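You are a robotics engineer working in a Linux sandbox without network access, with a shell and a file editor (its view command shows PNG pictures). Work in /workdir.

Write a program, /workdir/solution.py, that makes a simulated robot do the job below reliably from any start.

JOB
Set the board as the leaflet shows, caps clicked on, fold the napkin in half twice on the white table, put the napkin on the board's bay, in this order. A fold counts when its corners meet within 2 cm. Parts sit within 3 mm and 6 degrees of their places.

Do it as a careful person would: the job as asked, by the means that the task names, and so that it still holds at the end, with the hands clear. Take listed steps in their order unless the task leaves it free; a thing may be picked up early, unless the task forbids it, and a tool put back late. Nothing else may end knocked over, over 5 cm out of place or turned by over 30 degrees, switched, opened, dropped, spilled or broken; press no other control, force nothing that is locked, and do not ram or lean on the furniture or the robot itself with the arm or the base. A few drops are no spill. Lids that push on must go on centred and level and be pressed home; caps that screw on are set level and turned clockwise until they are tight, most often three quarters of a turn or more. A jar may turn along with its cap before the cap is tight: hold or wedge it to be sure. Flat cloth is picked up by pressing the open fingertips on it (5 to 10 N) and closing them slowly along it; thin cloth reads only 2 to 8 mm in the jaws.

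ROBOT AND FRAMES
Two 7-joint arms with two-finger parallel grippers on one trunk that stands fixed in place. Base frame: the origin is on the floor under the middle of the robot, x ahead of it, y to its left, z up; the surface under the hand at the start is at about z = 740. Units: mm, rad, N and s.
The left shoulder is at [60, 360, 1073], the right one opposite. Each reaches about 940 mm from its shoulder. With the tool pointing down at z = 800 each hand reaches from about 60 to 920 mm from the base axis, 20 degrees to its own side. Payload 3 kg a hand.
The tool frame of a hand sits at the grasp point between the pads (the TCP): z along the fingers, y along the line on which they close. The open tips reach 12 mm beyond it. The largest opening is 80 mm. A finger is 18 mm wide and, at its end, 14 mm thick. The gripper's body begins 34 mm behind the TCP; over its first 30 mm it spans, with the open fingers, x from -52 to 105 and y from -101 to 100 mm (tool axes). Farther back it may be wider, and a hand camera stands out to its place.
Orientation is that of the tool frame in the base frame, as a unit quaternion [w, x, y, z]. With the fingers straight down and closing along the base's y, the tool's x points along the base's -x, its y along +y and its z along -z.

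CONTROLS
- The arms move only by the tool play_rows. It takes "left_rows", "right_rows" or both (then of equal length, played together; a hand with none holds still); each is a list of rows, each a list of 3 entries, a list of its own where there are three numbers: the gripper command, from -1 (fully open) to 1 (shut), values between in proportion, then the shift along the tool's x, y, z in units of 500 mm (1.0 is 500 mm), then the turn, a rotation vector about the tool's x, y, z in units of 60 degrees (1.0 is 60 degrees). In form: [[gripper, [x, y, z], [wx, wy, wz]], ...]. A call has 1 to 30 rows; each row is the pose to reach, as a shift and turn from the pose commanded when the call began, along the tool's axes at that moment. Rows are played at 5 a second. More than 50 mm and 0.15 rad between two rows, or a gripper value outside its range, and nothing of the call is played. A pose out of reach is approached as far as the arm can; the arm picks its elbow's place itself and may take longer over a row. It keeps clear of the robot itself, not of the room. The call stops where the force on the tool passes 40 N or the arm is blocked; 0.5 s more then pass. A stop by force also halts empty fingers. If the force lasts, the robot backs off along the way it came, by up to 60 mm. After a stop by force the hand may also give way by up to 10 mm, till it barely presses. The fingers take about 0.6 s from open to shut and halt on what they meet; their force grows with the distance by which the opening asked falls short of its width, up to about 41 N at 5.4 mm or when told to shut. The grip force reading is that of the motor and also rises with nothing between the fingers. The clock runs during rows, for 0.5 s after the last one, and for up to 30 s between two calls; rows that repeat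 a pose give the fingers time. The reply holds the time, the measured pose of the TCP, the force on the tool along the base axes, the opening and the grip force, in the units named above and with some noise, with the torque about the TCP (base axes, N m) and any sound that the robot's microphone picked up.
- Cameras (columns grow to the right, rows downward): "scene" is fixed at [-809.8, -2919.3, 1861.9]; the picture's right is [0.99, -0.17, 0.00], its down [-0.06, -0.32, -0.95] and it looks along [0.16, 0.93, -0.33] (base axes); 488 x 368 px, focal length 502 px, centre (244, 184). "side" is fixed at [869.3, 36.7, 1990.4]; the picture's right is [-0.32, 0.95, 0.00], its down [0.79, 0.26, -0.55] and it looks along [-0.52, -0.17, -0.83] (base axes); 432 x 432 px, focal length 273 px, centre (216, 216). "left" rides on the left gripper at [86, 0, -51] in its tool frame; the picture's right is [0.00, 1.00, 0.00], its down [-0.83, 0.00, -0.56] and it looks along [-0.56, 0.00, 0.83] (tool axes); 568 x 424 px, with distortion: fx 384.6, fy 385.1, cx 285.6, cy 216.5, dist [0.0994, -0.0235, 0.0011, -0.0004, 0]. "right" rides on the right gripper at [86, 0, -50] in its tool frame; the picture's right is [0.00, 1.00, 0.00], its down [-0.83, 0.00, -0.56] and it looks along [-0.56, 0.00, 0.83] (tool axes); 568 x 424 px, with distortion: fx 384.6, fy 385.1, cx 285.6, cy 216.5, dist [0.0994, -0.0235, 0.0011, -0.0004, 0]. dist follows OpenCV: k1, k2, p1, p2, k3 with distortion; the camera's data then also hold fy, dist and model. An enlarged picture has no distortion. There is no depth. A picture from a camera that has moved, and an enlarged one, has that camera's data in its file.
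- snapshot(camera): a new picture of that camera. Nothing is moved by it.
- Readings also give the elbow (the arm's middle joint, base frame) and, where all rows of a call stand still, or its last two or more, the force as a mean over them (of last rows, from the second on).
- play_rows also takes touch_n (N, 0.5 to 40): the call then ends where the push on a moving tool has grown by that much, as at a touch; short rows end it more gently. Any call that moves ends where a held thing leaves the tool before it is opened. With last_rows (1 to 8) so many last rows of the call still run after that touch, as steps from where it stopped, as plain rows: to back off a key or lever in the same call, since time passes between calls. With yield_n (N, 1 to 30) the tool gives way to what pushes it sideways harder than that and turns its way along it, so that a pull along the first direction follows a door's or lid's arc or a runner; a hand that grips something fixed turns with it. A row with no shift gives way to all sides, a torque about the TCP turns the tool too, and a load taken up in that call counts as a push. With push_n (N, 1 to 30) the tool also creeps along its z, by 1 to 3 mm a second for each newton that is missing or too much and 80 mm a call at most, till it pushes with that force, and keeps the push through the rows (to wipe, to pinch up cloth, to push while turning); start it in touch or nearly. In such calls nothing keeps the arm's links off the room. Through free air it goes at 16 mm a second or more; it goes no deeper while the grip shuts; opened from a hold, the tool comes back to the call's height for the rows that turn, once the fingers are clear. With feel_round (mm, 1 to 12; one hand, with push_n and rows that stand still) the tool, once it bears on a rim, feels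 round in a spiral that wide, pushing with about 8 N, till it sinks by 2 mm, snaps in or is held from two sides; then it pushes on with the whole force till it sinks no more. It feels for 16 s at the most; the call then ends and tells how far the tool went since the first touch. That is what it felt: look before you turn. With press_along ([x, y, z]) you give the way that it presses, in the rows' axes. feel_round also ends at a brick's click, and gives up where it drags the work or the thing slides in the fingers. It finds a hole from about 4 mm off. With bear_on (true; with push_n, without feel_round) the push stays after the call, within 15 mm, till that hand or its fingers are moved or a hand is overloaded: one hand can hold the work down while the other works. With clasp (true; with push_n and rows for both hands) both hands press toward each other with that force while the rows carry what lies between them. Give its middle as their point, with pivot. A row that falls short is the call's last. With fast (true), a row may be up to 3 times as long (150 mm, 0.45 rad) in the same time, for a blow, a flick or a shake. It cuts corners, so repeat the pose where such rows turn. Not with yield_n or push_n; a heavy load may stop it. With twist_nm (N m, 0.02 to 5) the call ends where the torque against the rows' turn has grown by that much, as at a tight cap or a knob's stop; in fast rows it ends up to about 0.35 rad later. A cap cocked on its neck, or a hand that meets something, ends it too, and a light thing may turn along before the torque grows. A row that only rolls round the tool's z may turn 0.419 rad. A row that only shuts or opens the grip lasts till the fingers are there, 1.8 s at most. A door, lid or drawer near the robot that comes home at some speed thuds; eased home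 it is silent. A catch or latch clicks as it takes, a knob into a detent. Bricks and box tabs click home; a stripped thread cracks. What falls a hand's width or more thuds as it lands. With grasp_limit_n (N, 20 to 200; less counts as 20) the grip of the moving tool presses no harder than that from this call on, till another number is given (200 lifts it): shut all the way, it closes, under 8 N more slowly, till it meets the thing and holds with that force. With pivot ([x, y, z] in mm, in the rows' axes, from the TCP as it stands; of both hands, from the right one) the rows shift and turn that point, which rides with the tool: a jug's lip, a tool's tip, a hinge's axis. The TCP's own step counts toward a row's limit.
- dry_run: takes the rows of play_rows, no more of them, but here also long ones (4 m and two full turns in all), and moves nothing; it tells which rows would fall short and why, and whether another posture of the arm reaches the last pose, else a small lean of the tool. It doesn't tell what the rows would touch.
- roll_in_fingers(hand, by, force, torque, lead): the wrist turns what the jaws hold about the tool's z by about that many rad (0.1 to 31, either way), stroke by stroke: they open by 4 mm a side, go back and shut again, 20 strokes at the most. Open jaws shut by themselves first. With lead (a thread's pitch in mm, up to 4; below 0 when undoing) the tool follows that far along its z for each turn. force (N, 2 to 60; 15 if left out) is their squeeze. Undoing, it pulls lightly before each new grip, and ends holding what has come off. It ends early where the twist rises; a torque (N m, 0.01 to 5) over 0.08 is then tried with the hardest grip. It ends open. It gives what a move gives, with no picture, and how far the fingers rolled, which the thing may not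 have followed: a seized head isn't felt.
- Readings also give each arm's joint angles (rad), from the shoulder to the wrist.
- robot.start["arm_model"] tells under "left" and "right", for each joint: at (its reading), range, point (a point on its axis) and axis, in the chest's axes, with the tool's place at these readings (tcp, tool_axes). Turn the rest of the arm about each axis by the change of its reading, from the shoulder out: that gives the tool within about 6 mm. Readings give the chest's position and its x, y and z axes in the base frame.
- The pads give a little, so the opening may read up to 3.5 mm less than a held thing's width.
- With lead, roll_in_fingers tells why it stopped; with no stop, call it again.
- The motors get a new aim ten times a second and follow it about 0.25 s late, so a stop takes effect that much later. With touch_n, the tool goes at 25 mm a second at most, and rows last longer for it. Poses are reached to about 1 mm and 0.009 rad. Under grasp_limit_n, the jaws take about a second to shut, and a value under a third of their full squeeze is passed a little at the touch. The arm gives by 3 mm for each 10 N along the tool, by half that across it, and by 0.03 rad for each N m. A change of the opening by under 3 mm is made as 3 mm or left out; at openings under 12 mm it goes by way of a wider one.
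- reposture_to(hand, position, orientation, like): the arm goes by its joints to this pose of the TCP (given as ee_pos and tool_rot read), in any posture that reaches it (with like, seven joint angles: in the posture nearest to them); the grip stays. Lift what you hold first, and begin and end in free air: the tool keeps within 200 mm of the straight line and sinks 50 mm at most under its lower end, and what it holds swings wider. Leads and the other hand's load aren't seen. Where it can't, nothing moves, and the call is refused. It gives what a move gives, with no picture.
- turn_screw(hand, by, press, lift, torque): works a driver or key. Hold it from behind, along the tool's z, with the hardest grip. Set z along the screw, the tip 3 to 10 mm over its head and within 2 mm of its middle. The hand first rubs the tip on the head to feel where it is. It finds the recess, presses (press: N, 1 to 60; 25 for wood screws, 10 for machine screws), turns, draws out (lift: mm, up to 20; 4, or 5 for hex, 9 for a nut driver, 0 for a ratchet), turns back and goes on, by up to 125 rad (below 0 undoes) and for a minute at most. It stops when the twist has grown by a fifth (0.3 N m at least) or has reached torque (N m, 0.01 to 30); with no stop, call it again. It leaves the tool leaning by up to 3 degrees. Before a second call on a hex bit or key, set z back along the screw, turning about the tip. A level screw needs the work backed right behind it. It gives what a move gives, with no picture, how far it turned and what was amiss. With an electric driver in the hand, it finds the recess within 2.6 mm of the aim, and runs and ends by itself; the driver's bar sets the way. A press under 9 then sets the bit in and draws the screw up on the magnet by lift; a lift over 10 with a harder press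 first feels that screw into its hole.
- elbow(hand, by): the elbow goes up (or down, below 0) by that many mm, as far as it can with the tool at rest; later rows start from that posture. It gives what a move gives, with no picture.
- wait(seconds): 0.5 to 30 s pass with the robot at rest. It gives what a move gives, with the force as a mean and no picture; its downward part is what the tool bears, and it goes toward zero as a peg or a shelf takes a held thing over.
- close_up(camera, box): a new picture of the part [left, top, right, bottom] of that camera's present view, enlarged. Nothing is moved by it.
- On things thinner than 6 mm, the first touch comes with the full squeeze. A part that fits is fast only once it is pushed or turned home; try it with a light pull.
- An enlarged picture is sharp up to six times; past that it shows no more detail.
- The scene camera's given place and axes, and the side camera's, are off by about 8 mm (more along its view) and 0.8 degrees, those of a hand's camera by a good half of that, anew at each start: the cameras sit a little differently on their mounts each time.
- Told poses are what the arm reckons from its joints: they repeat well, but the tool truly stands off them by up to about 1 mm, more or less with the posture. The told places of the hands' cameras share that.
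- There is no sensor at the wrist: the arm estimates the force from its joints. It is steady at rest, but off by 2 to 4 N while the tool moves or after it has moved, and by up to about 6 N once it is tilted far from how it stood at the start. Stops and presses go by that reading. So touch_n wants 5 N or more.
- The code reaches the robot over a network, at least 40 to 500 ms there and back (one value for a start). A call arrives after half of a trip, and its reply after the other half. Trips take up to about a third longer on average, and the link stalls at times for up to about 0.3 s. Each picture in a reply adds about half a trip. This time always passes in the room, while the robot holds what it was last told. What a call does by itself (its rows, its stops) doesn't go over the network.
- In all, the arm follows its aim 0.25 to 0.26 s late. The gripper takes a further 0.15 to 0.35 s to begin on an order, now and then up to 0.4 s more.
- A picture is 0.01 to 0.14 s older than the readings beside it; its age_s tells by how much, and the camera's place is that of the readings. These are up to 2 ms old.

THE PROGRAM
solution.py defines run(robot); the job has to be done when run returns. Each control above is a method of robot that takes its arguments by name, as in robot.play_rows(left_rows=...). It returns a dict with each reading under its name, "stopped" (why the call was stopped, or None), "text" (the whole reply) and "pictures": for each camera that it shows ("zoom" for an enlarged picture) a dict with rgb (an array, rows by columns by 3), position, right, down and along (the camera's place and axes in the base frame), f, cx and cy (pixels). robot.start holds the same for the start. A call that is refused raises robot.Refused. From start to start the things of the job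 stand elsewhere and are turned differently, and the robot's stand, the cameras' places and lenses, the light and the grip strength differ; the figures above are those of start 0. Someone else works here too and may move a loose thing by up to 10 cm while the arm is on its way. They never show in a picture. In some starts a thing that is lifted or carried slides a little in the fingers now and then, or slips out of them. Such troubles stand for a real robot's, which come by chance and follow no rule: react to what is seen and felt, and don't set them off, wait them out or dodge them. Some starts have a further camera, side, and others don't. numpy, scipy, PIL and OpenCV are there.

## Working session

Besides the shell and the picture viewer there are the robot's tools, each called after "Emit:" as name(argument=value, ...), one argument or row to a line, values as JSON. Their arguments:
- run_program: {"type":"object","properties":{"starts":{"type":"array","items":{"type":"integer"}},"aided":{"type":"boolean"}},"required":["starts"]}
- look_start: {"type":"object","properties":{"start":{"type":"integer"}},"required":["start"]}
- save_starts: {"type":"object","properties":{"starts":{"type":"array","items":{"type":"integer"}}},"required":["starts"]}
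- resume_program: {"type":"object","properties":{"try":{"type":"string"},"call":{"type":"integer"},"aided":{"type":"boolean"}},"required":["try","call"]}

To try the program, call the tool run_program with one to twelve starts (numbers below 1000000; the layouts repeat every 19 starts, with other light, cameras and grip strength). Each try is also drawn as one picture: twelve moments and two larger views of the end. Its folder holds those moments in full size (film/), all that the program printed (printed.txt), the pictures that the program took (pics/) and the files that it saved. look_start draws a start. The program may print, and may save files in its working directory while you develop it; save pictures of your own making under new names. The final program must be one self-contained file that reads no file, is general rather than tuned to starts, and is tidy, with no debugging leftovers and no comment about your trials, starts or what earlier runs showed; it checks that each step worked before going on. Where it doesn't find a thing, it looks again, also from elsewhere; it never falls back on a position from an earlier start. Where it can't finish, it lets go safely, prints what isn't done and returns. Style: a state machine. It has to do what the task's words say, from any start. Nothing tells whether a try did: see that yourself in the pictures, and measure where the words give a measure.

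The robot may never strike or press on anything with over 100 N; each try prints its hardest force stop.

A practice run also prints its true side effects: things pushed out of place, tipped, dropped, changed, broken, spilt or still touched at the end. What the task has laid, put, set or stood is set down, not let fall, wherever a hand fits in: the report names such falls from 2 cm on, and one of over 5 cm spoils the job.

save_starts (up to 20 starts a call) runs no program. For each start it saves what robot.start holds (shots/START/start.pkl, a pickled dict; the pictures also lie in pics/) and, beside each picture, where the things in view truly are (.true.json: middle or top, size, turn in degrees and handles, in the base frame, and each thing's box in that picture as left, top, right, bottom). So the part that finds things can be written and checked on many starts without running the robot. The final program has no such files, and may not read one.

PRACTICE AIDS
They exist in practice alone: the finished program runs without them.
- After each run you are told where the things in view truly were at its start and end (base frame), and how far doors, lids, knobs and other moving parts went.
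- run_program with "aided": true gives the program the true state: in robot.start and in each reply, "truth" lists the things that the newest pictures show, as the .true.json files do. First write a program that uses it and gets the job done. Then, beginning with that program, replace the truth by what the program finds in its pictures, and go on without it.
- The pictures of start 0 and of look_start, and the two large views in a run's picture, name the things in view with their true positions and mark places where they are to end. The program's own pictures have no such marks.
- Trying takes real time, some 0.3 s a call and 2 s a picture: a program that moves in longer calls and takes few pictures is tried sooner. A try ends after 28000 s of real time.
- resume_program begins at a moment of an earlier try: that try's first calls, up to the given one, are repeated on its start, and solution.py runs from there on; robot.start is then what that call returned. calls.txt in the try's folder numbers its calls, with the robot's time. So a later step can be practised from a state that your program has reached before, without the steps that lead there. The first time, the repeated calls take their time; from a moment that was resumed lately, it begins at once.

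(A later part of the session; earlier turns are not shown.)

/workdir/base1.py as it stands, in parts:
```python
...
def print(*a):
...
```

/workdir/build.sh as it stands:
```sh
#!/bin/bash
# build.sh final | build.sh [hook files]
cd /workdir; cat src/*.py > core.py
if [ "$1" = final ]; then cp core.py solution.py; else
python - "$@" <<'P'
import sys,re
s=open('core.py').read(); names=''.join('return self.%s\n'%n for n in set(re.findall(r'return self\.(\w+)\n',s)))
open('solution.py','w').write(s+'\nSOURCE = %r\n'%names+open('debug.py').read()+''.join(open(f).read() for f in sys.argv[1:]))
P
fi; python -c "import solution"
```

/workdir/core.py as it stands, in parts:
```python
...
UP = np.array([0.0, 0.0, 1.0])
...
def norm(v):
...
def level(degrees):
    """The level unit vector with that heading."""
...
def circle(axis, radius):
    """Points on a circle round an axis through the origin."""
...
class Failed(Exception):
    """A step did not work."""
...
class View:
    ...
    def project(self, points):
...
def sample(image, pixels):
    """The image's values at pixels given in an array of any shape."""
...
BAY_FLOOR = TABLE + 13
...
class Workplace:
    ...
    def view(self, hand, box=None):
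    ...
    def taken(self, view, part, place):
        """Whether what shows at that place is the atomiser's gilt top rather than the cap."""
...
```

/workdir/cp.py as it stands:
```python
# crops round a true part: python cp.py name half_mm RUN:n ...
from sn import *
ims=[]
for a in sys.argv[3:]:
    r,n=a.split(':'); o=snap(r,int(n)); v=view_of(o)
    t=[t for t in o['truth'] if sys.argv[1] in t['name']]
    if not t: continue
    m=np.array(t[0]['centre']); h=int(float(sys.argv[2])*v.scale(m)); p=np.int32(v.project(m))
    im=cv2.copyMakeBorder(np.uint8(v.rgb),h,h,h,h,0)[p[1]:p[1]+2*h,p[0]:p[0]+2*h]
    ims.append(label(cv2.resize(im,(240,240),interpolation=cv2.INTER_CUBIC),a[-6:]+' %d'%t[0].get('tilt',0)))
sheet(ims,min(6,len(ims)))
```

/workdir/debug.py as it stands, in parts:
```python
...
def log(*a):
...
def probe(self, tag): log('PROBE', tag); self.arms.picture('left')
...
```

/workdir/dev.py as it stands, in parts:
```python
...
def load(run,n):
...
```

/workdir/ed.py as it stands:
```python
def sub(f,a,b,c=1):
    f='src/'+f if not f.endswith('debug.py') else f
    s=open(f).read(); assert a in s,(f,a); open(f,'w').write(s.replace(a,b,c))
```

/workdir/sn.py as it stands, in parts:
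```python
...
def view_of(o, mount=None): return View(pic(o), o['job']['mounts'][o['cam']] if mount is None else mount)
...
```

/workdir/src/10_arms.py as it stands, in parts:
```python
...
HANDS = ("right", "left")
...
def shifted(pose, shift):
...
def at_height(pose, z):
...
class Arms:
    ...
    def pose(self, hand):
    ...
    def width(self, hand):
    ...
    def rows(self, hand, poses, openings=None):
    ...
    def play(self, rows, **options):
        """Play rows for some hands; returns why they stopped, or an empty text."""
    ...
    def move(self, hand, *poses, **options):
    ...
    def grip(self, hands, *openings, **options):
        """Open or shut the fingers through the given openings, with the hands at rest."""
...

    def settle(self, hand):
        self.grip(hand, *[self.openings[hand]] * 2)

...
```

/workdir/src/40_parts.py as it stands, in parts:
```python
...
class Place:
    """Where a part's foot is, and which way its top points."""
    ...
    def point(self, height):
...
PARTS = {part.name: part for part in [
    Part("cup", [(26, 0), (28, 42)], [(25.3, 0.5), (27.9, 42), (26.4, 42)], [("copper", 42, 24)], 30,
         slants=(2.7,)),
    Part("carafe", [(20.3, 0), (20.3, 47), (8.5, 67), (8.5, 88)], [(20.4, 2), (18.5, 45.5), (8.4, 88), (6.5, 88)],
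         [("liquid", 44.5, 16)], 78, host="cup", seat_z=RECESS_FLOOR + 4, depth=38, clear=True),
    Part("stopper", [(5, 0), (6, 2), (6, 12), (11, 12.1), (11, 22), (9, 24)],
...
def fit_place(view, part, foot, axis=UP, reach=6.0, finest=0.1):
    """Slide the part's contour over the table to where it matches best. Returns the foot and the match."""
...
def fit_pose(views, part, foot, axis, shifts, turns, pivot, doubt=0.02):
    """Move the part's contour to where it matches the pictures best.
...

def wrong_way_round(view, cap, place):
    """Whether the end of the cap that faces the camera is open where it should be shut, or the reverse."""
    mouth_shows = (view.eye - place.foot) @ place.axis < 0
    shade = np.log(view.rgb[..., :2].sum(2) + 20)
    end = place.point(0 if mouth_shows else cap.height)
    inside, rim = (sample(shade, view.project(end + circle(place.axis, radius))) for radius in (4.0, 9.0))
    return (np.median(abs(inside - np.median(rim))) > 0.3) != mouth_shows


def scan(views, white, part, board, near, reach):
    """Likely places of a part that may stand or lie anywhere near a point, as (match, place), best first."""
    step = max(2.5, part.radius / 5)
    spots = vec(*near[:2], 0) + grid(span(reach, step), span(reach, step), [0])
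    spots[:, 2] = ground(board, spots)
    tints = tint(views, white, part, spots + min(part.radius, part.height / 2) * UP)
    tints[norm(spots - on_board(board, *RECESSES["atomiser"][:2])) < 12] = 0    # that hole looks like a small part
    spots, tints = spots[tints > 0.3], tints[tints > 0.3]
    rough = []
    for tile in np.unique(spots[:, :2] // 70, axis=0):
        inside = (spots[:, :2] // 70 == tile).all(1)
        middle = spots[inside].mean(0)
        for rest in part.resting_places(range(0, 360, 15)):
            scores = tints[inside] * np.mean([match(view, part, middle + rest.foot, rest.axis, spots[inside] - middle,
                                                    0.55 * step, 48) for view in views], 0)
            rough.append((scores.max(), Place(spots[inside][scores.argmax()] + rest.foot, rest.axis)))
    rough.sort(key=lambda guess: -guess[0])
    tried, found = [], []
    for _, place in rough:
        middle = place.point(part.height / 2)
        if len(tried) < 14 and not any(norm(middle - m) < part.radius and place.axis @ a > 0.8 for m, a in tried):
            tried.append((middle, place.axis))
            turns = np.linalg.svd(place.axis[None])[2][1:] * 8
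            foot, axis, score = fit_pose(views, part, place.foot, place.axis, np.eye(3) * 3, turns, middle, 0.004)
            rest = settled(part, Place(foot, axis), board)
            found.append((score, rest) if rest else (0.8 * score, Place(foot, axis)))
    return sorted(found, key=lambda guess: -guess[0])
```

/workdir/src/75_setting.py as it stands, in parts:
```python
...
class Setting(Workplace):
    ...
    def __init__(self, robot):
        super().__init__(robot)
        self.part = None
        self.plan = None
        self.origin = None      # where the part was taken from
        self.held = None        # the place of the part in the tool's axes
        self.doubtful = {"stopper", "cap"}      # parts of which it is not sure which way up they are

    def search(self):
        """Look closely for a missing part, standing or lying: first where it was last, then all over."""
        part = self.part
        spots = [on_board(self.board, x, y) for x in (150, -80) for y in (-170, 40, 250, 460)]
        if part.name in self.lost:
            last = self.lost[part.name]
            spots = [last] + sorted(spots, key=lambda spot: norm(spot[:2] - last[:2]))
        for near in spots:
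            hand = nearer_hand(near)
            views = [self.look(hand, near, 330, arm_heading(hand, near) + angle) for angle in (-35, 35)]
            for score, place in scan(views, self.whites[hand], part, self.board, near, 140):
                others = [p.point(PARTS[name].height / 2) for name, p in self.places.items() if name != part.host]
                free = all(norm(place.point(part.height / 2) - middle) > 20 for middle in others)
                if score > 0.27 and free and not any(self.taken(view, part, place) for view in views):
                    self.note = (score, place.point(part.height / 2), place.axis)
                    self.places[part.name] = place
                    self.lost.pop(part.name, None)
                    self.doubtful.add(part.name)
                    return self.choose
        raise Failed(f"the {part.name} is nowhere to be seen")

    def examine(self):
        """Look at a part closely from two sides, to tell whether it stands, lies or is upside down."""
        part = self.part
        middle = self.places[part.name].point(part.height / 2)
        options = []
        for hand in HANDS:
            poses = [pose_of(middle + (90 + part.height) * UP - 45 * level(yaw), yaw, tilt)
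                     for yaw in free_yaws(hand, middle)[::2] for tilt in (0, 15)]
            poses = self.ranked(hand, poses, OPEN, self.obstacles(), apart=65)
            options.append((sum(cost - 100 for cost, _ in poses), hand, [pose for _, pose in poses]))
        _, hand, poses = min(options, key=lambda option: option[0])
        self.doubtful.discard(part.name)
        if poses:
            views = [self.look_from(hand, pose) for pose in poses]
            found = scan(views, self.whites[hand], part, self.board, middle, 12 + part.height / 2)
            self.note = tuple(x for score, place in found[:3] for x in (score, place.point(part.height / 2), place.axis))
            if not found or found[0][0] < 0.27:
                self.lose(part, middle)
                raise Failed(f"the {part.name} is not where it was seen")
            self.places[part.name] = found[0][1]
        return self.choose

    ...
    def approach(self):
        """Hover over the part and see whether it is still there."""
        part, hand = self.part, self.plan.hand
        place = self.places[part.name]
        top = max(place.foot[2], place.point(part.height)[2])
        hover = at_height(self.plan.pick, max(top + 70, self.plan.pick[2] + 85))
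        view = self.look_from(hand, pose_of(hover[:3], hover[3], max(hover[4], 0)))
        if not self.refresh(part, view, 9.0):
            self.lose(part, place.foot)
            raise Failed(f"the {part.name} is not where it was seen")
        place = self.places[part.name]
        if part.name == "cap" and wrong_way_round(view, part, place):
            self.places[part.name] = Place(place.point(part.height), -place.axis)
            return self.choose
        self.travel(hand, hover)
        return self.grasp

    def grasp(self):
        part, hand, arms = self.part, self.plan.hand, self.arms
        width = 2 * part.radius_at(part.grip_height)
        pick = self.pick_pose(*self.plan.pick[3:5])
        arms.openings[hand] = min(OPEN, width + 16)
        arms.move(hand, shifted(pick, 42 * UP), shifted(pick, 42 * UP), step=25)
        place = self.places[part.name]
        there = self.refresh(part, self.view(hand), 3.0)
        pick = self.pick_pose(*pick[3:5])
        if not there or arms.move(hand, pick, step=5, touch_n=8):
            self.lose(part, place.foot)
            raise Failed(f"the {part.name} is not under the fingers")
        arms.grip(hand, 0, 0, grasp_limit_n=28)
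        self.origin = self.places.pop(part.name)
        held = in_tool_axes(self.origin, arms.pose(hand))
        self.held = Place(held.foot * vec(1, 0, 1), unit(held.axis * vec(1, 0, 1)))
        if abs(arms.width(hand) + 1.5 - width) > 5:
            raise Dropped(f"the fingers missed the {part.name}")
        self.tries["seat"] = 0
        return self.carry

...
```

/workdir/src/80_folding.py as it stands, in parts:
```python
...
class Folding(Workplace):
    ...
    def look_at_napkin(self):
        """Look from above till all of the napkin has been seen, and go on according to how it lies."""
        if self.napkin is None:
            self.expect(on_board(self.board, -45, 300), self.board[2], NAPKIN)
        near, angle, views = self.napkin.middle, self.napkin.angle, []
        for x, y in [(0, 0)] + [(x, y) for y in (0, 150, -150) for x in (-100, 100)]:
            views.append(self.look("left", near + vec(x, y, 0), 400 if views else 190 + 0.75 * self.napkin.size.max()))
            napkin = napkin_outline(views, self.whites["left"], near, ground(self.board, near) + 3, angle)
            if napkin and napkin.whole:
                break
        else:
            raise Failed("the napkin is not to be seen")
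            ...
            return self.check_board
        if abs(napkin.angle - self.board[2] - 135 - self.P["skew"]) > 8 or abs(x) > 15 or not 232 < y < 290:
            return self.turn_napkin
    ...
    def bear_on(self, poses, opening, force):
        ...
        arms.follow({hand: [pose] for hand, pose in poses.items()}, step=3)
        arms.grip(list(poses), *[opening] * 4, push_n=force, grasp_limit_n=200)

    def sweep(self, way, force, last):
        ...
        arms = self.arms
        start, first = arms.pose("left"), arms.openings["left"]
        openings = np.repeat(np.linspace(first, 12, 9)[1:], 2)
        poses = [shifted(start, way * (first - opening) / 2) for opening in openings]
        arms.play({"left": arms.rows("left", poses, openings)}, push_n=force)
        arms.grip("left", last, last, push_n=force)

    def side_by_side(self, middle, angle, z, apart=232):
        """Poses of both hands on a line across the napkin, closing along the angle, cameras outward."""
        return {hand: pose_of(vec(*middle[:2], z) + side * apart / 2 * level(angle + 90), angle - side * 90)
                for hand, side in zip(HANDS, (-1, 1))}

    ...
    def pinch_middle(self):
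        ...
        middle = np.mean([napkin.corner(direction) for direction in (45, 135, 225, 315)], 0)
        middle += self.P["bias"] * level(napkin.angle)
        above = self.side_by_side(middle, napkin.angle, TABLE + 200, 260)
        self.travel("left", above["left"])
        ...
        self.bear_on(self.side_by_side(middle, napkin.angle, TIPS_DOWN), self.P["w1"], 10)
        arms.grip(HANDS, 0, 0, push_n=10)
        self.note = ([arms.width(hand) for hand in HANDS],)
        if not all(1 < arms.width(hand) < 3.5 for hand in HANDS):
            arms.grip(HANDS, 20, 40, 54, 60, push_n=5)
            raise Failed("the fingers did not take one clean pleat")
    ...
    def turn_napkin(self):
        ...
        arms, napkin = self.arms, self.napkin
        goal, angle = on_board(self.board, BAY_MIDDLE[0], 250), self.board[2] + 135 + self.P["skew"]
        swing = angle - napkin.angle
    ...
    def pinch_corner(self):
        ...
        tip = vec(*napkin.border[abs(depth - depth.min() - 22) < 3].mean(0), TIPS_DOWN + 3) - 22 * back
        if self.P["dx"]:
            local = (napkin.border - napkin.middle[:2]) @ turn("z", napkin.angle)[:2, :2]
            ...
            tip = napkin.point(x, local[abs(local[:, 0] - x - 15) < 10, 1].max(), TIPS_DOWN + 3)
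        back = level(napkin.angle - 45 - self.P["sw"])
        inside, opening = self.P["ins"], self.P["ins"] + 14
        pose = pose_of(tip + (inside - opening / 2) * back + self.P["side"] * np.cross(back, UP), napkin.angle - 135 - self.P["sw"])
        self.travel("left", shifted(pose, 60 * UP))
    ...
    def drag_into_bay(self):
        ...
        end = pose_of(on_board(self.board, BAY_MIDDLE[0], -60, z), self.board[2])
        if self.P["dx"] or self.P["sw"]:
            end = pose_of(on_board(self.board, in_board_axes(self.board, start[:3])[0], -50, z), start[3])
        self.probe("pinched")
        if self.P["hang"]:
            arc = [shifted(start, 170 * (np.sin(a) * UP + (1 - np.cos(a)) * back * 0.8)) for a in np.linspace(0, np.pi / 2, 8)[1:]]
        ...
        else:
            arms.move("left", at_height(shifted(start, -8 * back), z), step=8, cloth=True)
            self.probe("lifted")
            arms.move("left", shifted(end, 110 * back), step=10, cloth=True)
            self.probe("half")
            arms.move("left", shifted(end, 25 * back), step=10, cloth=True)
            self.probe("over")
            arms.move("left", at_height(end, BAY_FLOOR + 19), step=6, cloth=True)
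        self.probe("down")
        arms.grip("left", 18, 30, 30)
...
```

View /workdir/v/a.png

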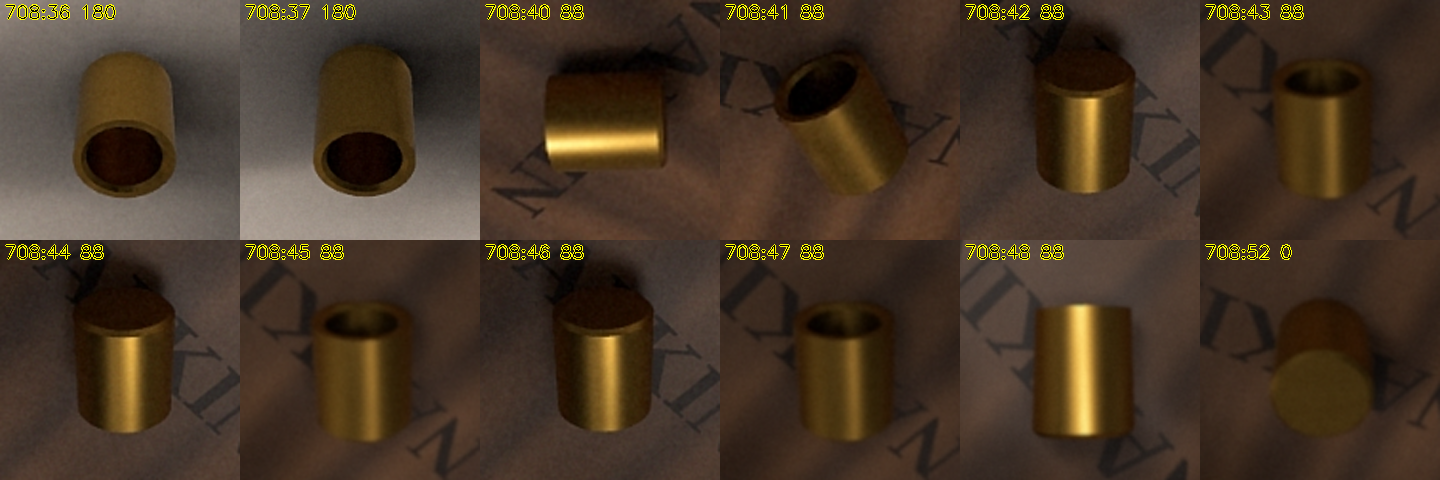

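```bash
cd /workdir; python - <<'E'
from ed import sub
s=open('src/40_parts.py').read(); a=s.index('def wrong_way_round'); b=s.index('def scan(')
s=s[:a]+'''def right_way_round(view, cap, place):
    """Evidence that the cap points as believed: its shut end looks plain, its mouth does not."""
    mouth_shows = (view.eye - place.foot) @ place.axis < 0
    end = place.point(0 if mouth_shows else cap.height)
    points = np.concatenate([end + circle(place.axis, radius) for radius in (2, 4, 6, 8, 9)])
    low, high = np.percentile(sample(np.log(view.rgb[..., :2].sum(2) + 20), view.project(points)), (10, 80))
    return min(high - low - 0.27, 0.3) * (1 if mouth_shows else -1)


'''+s[b:]
open('src/40_parts.py','w').write(s)
sub('75_setting.py','''        if part.name == "cap" and wrong_way_round(view, part, place):
            self.places[part.name] = Place(place.point(part.height), -place.axis)
            return self.choose
''','''        if part.name == "cap":
            self.trust += right_way_round(view, part, place)
            if self.trust < 0:
                self.trust = -self.trust
                self.places[part.name] = Place(place.point(part.height), -place.axis)
                return self.choose
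''')
sub('75_setting.py','''        self.doubtful.discard(part.name)
''','''        self.doubtful.discard(part.name)
        self.trust = 0.0
''')
sub('75_setting.py','''which way up they are
''','''which way up they are
        self.trust = 0.0        # the evidence for the way in which the cap is taken to point
''')
E
./build.sh; cat > t15.py <<'E'
from sn import *
import re,time
for d in sorted(glob.glob('runs/03[45789]*')):
    for n,st in re.findall(r'SHOT (\d+) \w+ (approach)',open(d+'/log.txt').read()):
        o=pickle.load(open(d+'/snap%03d.pkl'%int(n),'rb')); j=o['job']
        if j['part']!='cap': continue
        v=view_of(o); p=Place(*j['places']['cap']); t=[t for t in o['truth'] if 'atomiser cap' in t['name']]
        if not t or '653' in d and int(n)>60: continue
        if abs(p.axis[2])>.99: f,sc=fit_place(v,PARTS['cap'],p.foot,p.axis,reach=9.); p=Place(f,p.axis)
        else: f,a,sc=fit_pose([v],PARTS['cap'],p.foot,p.axis,np.diag([3,3,.3]),[6*UP],p.point(12)); p=Place(f,a)
        m=(v.eye-p.foot)@p.axis<0; e=right_way_round(v,PARTS['cap'],p)
        print(d[-3:],n,'t%d'%t[0].get('tilt'),'%.2f'%(0.27+e*(1 if m else -1)),end=' | ')
E
python t15.py
```

```text
577 44 t88 0.57 | 583 52 t0 0.07 | 586 51 t1 0.06 | 587 50 t0 0.12 | 587 54 t0 0.07 | 590 50 t1 0.07 | 647 44 t1 0.08 | 648 44 t0 0.41 | 650 73 t0 0.06 | 653 48 t88 0.57 | 653 51 t88 0.07 | 653 57 t88 0.57 | 662 62 t1 0.08 | 672 27 t88 0.18 | 672 32 t0 0.05 | 708 36 t180 0.57 | 708 37 t180 0.57 | 708 42 t88 0.20 | 708 43 t88 0.57 | 708 44 t88 0.17 | 708 45 t88 0.57 | 708 46 t88 0.17 | 708 47 t88 0.57 | 708 52 t0 0.04 | 
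```

```bash
cd /workdir; sed -i 's/min(high - low - 0.27, 0.3)/min(high - low - 0.27, 3)/' core.py; python t15.py | tr '|' '\n' | awk '$4>0.15' | tr '\n' '|'; python cp.py 'atomiser cap' 26 037_start648:44 037_start648:45 038_start672:27 037_start653:48 037_start653:57 035_start577:44
```

```text
577 44 t88 0.81 | 648 44 t0 0.41 | 653 48 t88 0.69 | 653 57 t88 1.06 | 672 27 t88 0.18 | 708 36 t180 0.77 | 708 37 t180 1.24 | 708 42 t88 0.20 | 708 43 t88 0.75 | 708 44 t88 0.17 | 708 45 t88 0.70 | 708 46 t88 0.17 | 708 47 t88 0.77 |
```

View /workdir/v/a.png

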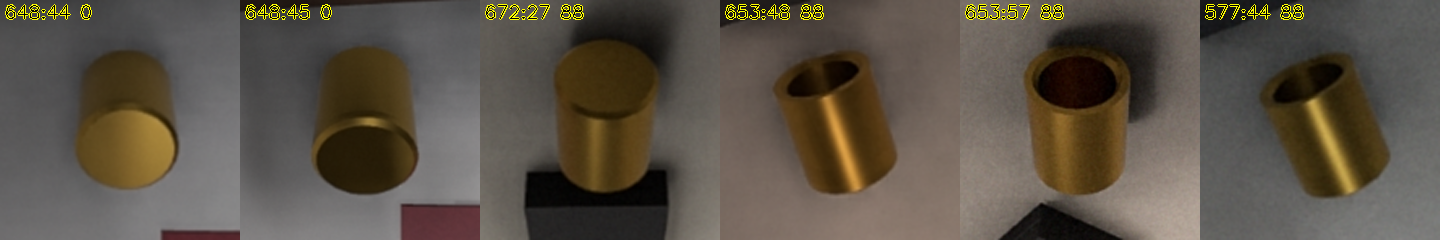

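```bash
cd /workdir; python - <<'E'
from ed import sub
sub('40_parts.py','''    points = np.concatenate([end + circle(place.axis, radius) for radius in (2, 4, 6, 8, 9)])
    low, high = np.percentile(sample(np.log(view.rgb[..., :2].sum(2) + 20), view.project(points)), (10, 80))
    return min(high - low - 0.27, 0.3) * (1 if mouth_shows else -1)
''','''    offsets = np.concatenate([circle(place.axis, radius) for radius in (2, 4, 6, 8, 8.7)])
    shade = sample(np.log(view.rgb[..., :2].sum(2) + 20), view.project(end + offsets))
    low, high = np.percentile(shade - offsets @ np.linalg.lstsq(offsets, shade, rcond=1e-6)[0], (10, 85))
    return min(high - low - 0.27, 3) * (1 if mouth_shows else -1)
''')
E
./build.sh; sed -i 's/(approach)/(approach|examine|grasp|inspect)/; s/print(d\[-3:\],n,/print(d[-3:],n+st[0],/' t15.py; python t15.py | tr '|' '\n' | awk '$4>0.14 || $3!="t0" && $3!="t1"' | tr '\n' '|'
```

```text
577 44a t88 0.89 | 577 45g t88 0.59 | 577 49i t180 0.63 | 648 45g t0 0.24 | 653 48a t88 0.76 | 653 51a t88 0.06 | 653 52g t88 0.04 | 653 57a t88 0.93 | 653 58g t88 0.52 | 670 30e t180 0.92 | 670 31e t180 0.79 | 672 25e t88 1.28 | 672 26e t88 0.66 | 672 27a t88 0.05 | 672 28g t88 0.06 | 672 30e t0 0.23 | 708 34e t180 0.85 | 708 35e t180 0.93 | 708 36a t180 0.81 | 708 37a t180 1.20 | 708 38g t180 1.36 | 708 40e t88 0.53 | 708 41e t88 0.56 | 708 42a t88 0.14 | 708 43a t88 0.57 | 708 44a t88 0.13 | 708 45a t88 0.58 | 708 46a t88 0.13 | 708 47a t88 0.65 | 708 48g t88 1.26 | |
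```

```bash
cd /workdir; python - <<'E'
from ed import sub
sub('40_parts.py','min(high - low - 0.27, 3)','min(high - low - 0.38, 0.3)')
sub('10_arms.py','''    def settle(self, hand):''','''    def grip_pushing(self, hands, force, *openings):
        """The same while pushing down; it is taken up again where a jolt has stopped it."""
        for _ in range(4):
            if "passed its limit" not in self.grip(hands, *openings, push_n=force, grasp_limit_n=200):
                return

    def settle(self, hand):''')
sub('80_folding.py','''arms.grip(list(poses), *[opening] * 4, push_n=force, grasp_limit_n=200)''','''arms.grip(list(poses), *[opening] * 4, push_n=force, grasp_limit_n=200)''')
sub('80_folding.py','''        start, first = arms.pose("left"), arms.openings["left"]
        openings = np.repeat(np.linspace(first, 12, 9)[1:], 2)
        poses = [shifted(start, way * (first - opening) / 2) for opening in openings]
        arms.play({"left": arms.rows("left", poses, openings)}, push_n=force)
        arms.grip("left", last, last, push_n=force)
''','''        start, first = arms.pose("left"), arms.openings["left"]
        openings = np.repeat(np.linspace(first, 12, 9)[1:], 2)
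        for _ in range(5):
            poses = [at_height(shifted(start, way * (first - opening) / 2), arms.pose("left")[2]) for opening in openings]
            stop = arms.play({"left": arms.rows("left", poses, openings)}, push_n=force)
            openings = openings[openings < arms.width("left") + 1]
            if "passed its limit" not in stop or not len(openings):
                break
        arms.grip_pushing("left", force, last, last)
''')
sub('80_folding.py','''arms.grip(HANDS, 0, 0, push_n=10)''','''arms.grip_pushing(HANDS, 10, 0, 0)''')
sub('80_folding.py','''1 < arms.width(hand) < 3.5''','''1 < arms.width(hand) < 4.6''')
sub('80_folding.py','''arms.grip(HANDS, 20, 40, 54, 60, push_n=5)''','''arms.grip_pushing(HANDS, 5, 20, 40, 54, 60)''')
s=open('src/80_folding.py').read()
a=s.index('        if self.P["hang"]:'); b=s.index('        self.probe("down")')
s=s[:a]+'''        arms.move("left", at_height(shifted(start, -8 * back), z), step=8, cloth=True)
        self.probe("lifted")
        arms.move("left", shifted(end, 25 * back), step=10, cloth=True)
        arms.move("left", at_height(end, BAY_FLOOR + 19), step=6, cloth=True)
'''+s[b:]
a=s.index('        if self.P["dx"]:'); b=s.index('        inside, opening =')
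s=s[:a]+s[b:]
a=s.index('        if self.P["dx"] or'); b=s.index('        self.probe("pinched")')
s=s[:a]+s[b:]
s=s.replace(' - self.P["sw"]','').replace(' - self.P["skew"]','').replace(' + self.P["skew"]','').replace(' + self.P["side"] * np.cross(back, UP)','').replace('''        middle += self.P["bias"] * level(napkin.angle)\n''','')
open('src/80_folding.py','w').write(s)
s=open('src/90_job.py').read(); import re
s=re.sub(r'P = dict\(.*\)','P = dict(over=1, ins=36, f=14, z=794, most=8, w1=52)',s); open('src/90_job.py','w').write(s)
sub('75_setting.py','''                others = [p.point(PARTS[name].height / 2) for name, p in self.places.items() if name != part.host]
                free = all(norm(place.point(part.height / 2) - middle) > 20 for middle in others)
                if score > 0.27 and free and not any(self.taken(view, part, place) for view in views):
''','''                others = [p.point(PARTS[name].height / 2) for name, p in self.places.items() if name != part.host]
                free = all(norm(place.point(part.height / 2) - middle) > 20 for middle in others + self.guesses)
                if score > 0.27 and free and not any(self.taken(view, part, place) for view in views):
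                    self.guesses.append(place.point(part.height / 2))
''')
sub('75_setting.py','''        raise Failed(f"the {part.name} is nowhere''','''        self.guesses = []
        raise Failed(f"the {part.name} is nowhere''')
sub('75_setting.py','''        self.tries["seat"] = 0
''','''        self.tries["seat"], self.guesses = 0, []
''')
sub('75_setting.py','''        self.trust = 0.0        #''','''        self.guesses = []       # where the search has already thought to see the missing part
        self.trust = 0.0        #''')
E
cat > h_var.py <<'E'
BASE = dict()
VAR = {760 + n: dict(mode='full', ins=[36, 32][k % 2]) for k, n in enumerate([3, 5, 7, 8, 9, 10, 16, 12, 18, 2, 13, 15])}
E
./build.sh h_mix.py h_var.py; python -c "
exec(open('h_var.py').read()); print(list(VAR))"; sed -n '/def pinch_corner/,$p' src/80_folding.py
```

```text
[763, 765, 767, 768, 769, 770, 776, 772, 778, 762, 773, 775]
    def pinch_corner(self):
        """Take all four layers at the closed corner."""
        napkin = self.napkin
        back = level(napkin.angle - 45)
        depth = napkin.border @ back[:2]
        tip = vec(*napkin.border[abs(depth - depth.min() - 22) < 3].mean(0), TIPS_DOWN + 3) - 22 * back
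        inside, opening = self.P["ins"], self.P["ins"] + 14
        pose = pose_of(tip + (inside - opening / 2) * back, napkin.angle - 135)
        self.travel("left", shifted(pose, 60 * UP))
        self.bear_on({"left": pose}, opening, self.P["f"])
        self.sweep(back, self.P["f"], 0)
        self.note = (self.arms.width("left"),)
        if not 2.2 < self.arms.width("left") < self.P["most"]:
            self.undo_sweep(back, opening)
            raise Failed("the fingers did not take the corner cleanly")
        return self.drag_into_bay

    def drag_into_bay(self):
        """Lift that corner over the board's rim and draw the rest after it, so that the layers trail alike."""
        arms, start = self.arms, self.arms.pose("left")
        z, back = self.P["z"], level(self.board[2] + 90)
        end = pose_of(on_board(self.board, BAY_MIDDLE[0], -60, z), self.board[2])
        self.probe("pinched")
        arms.move("left", at_height(shifted(start, -8 * back), z), step=8, cloth=True)
        self.probe("lifted")
        arms.move("left", shifted(end, 25 * back), step=10, cloth=True)
        arms.move("left", at_height(end, BAY_FLOOR + 19), step=6, cloth=True)
        self.probe("down")
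        arms.grip("left", 18, 30, 30)
        arms.shift("left", 80 * UP, step=20)
        return self.expect(on_board(self.board, *BAY_MIDDLE), self.napkin.angle, NAPKIN / 2)
```

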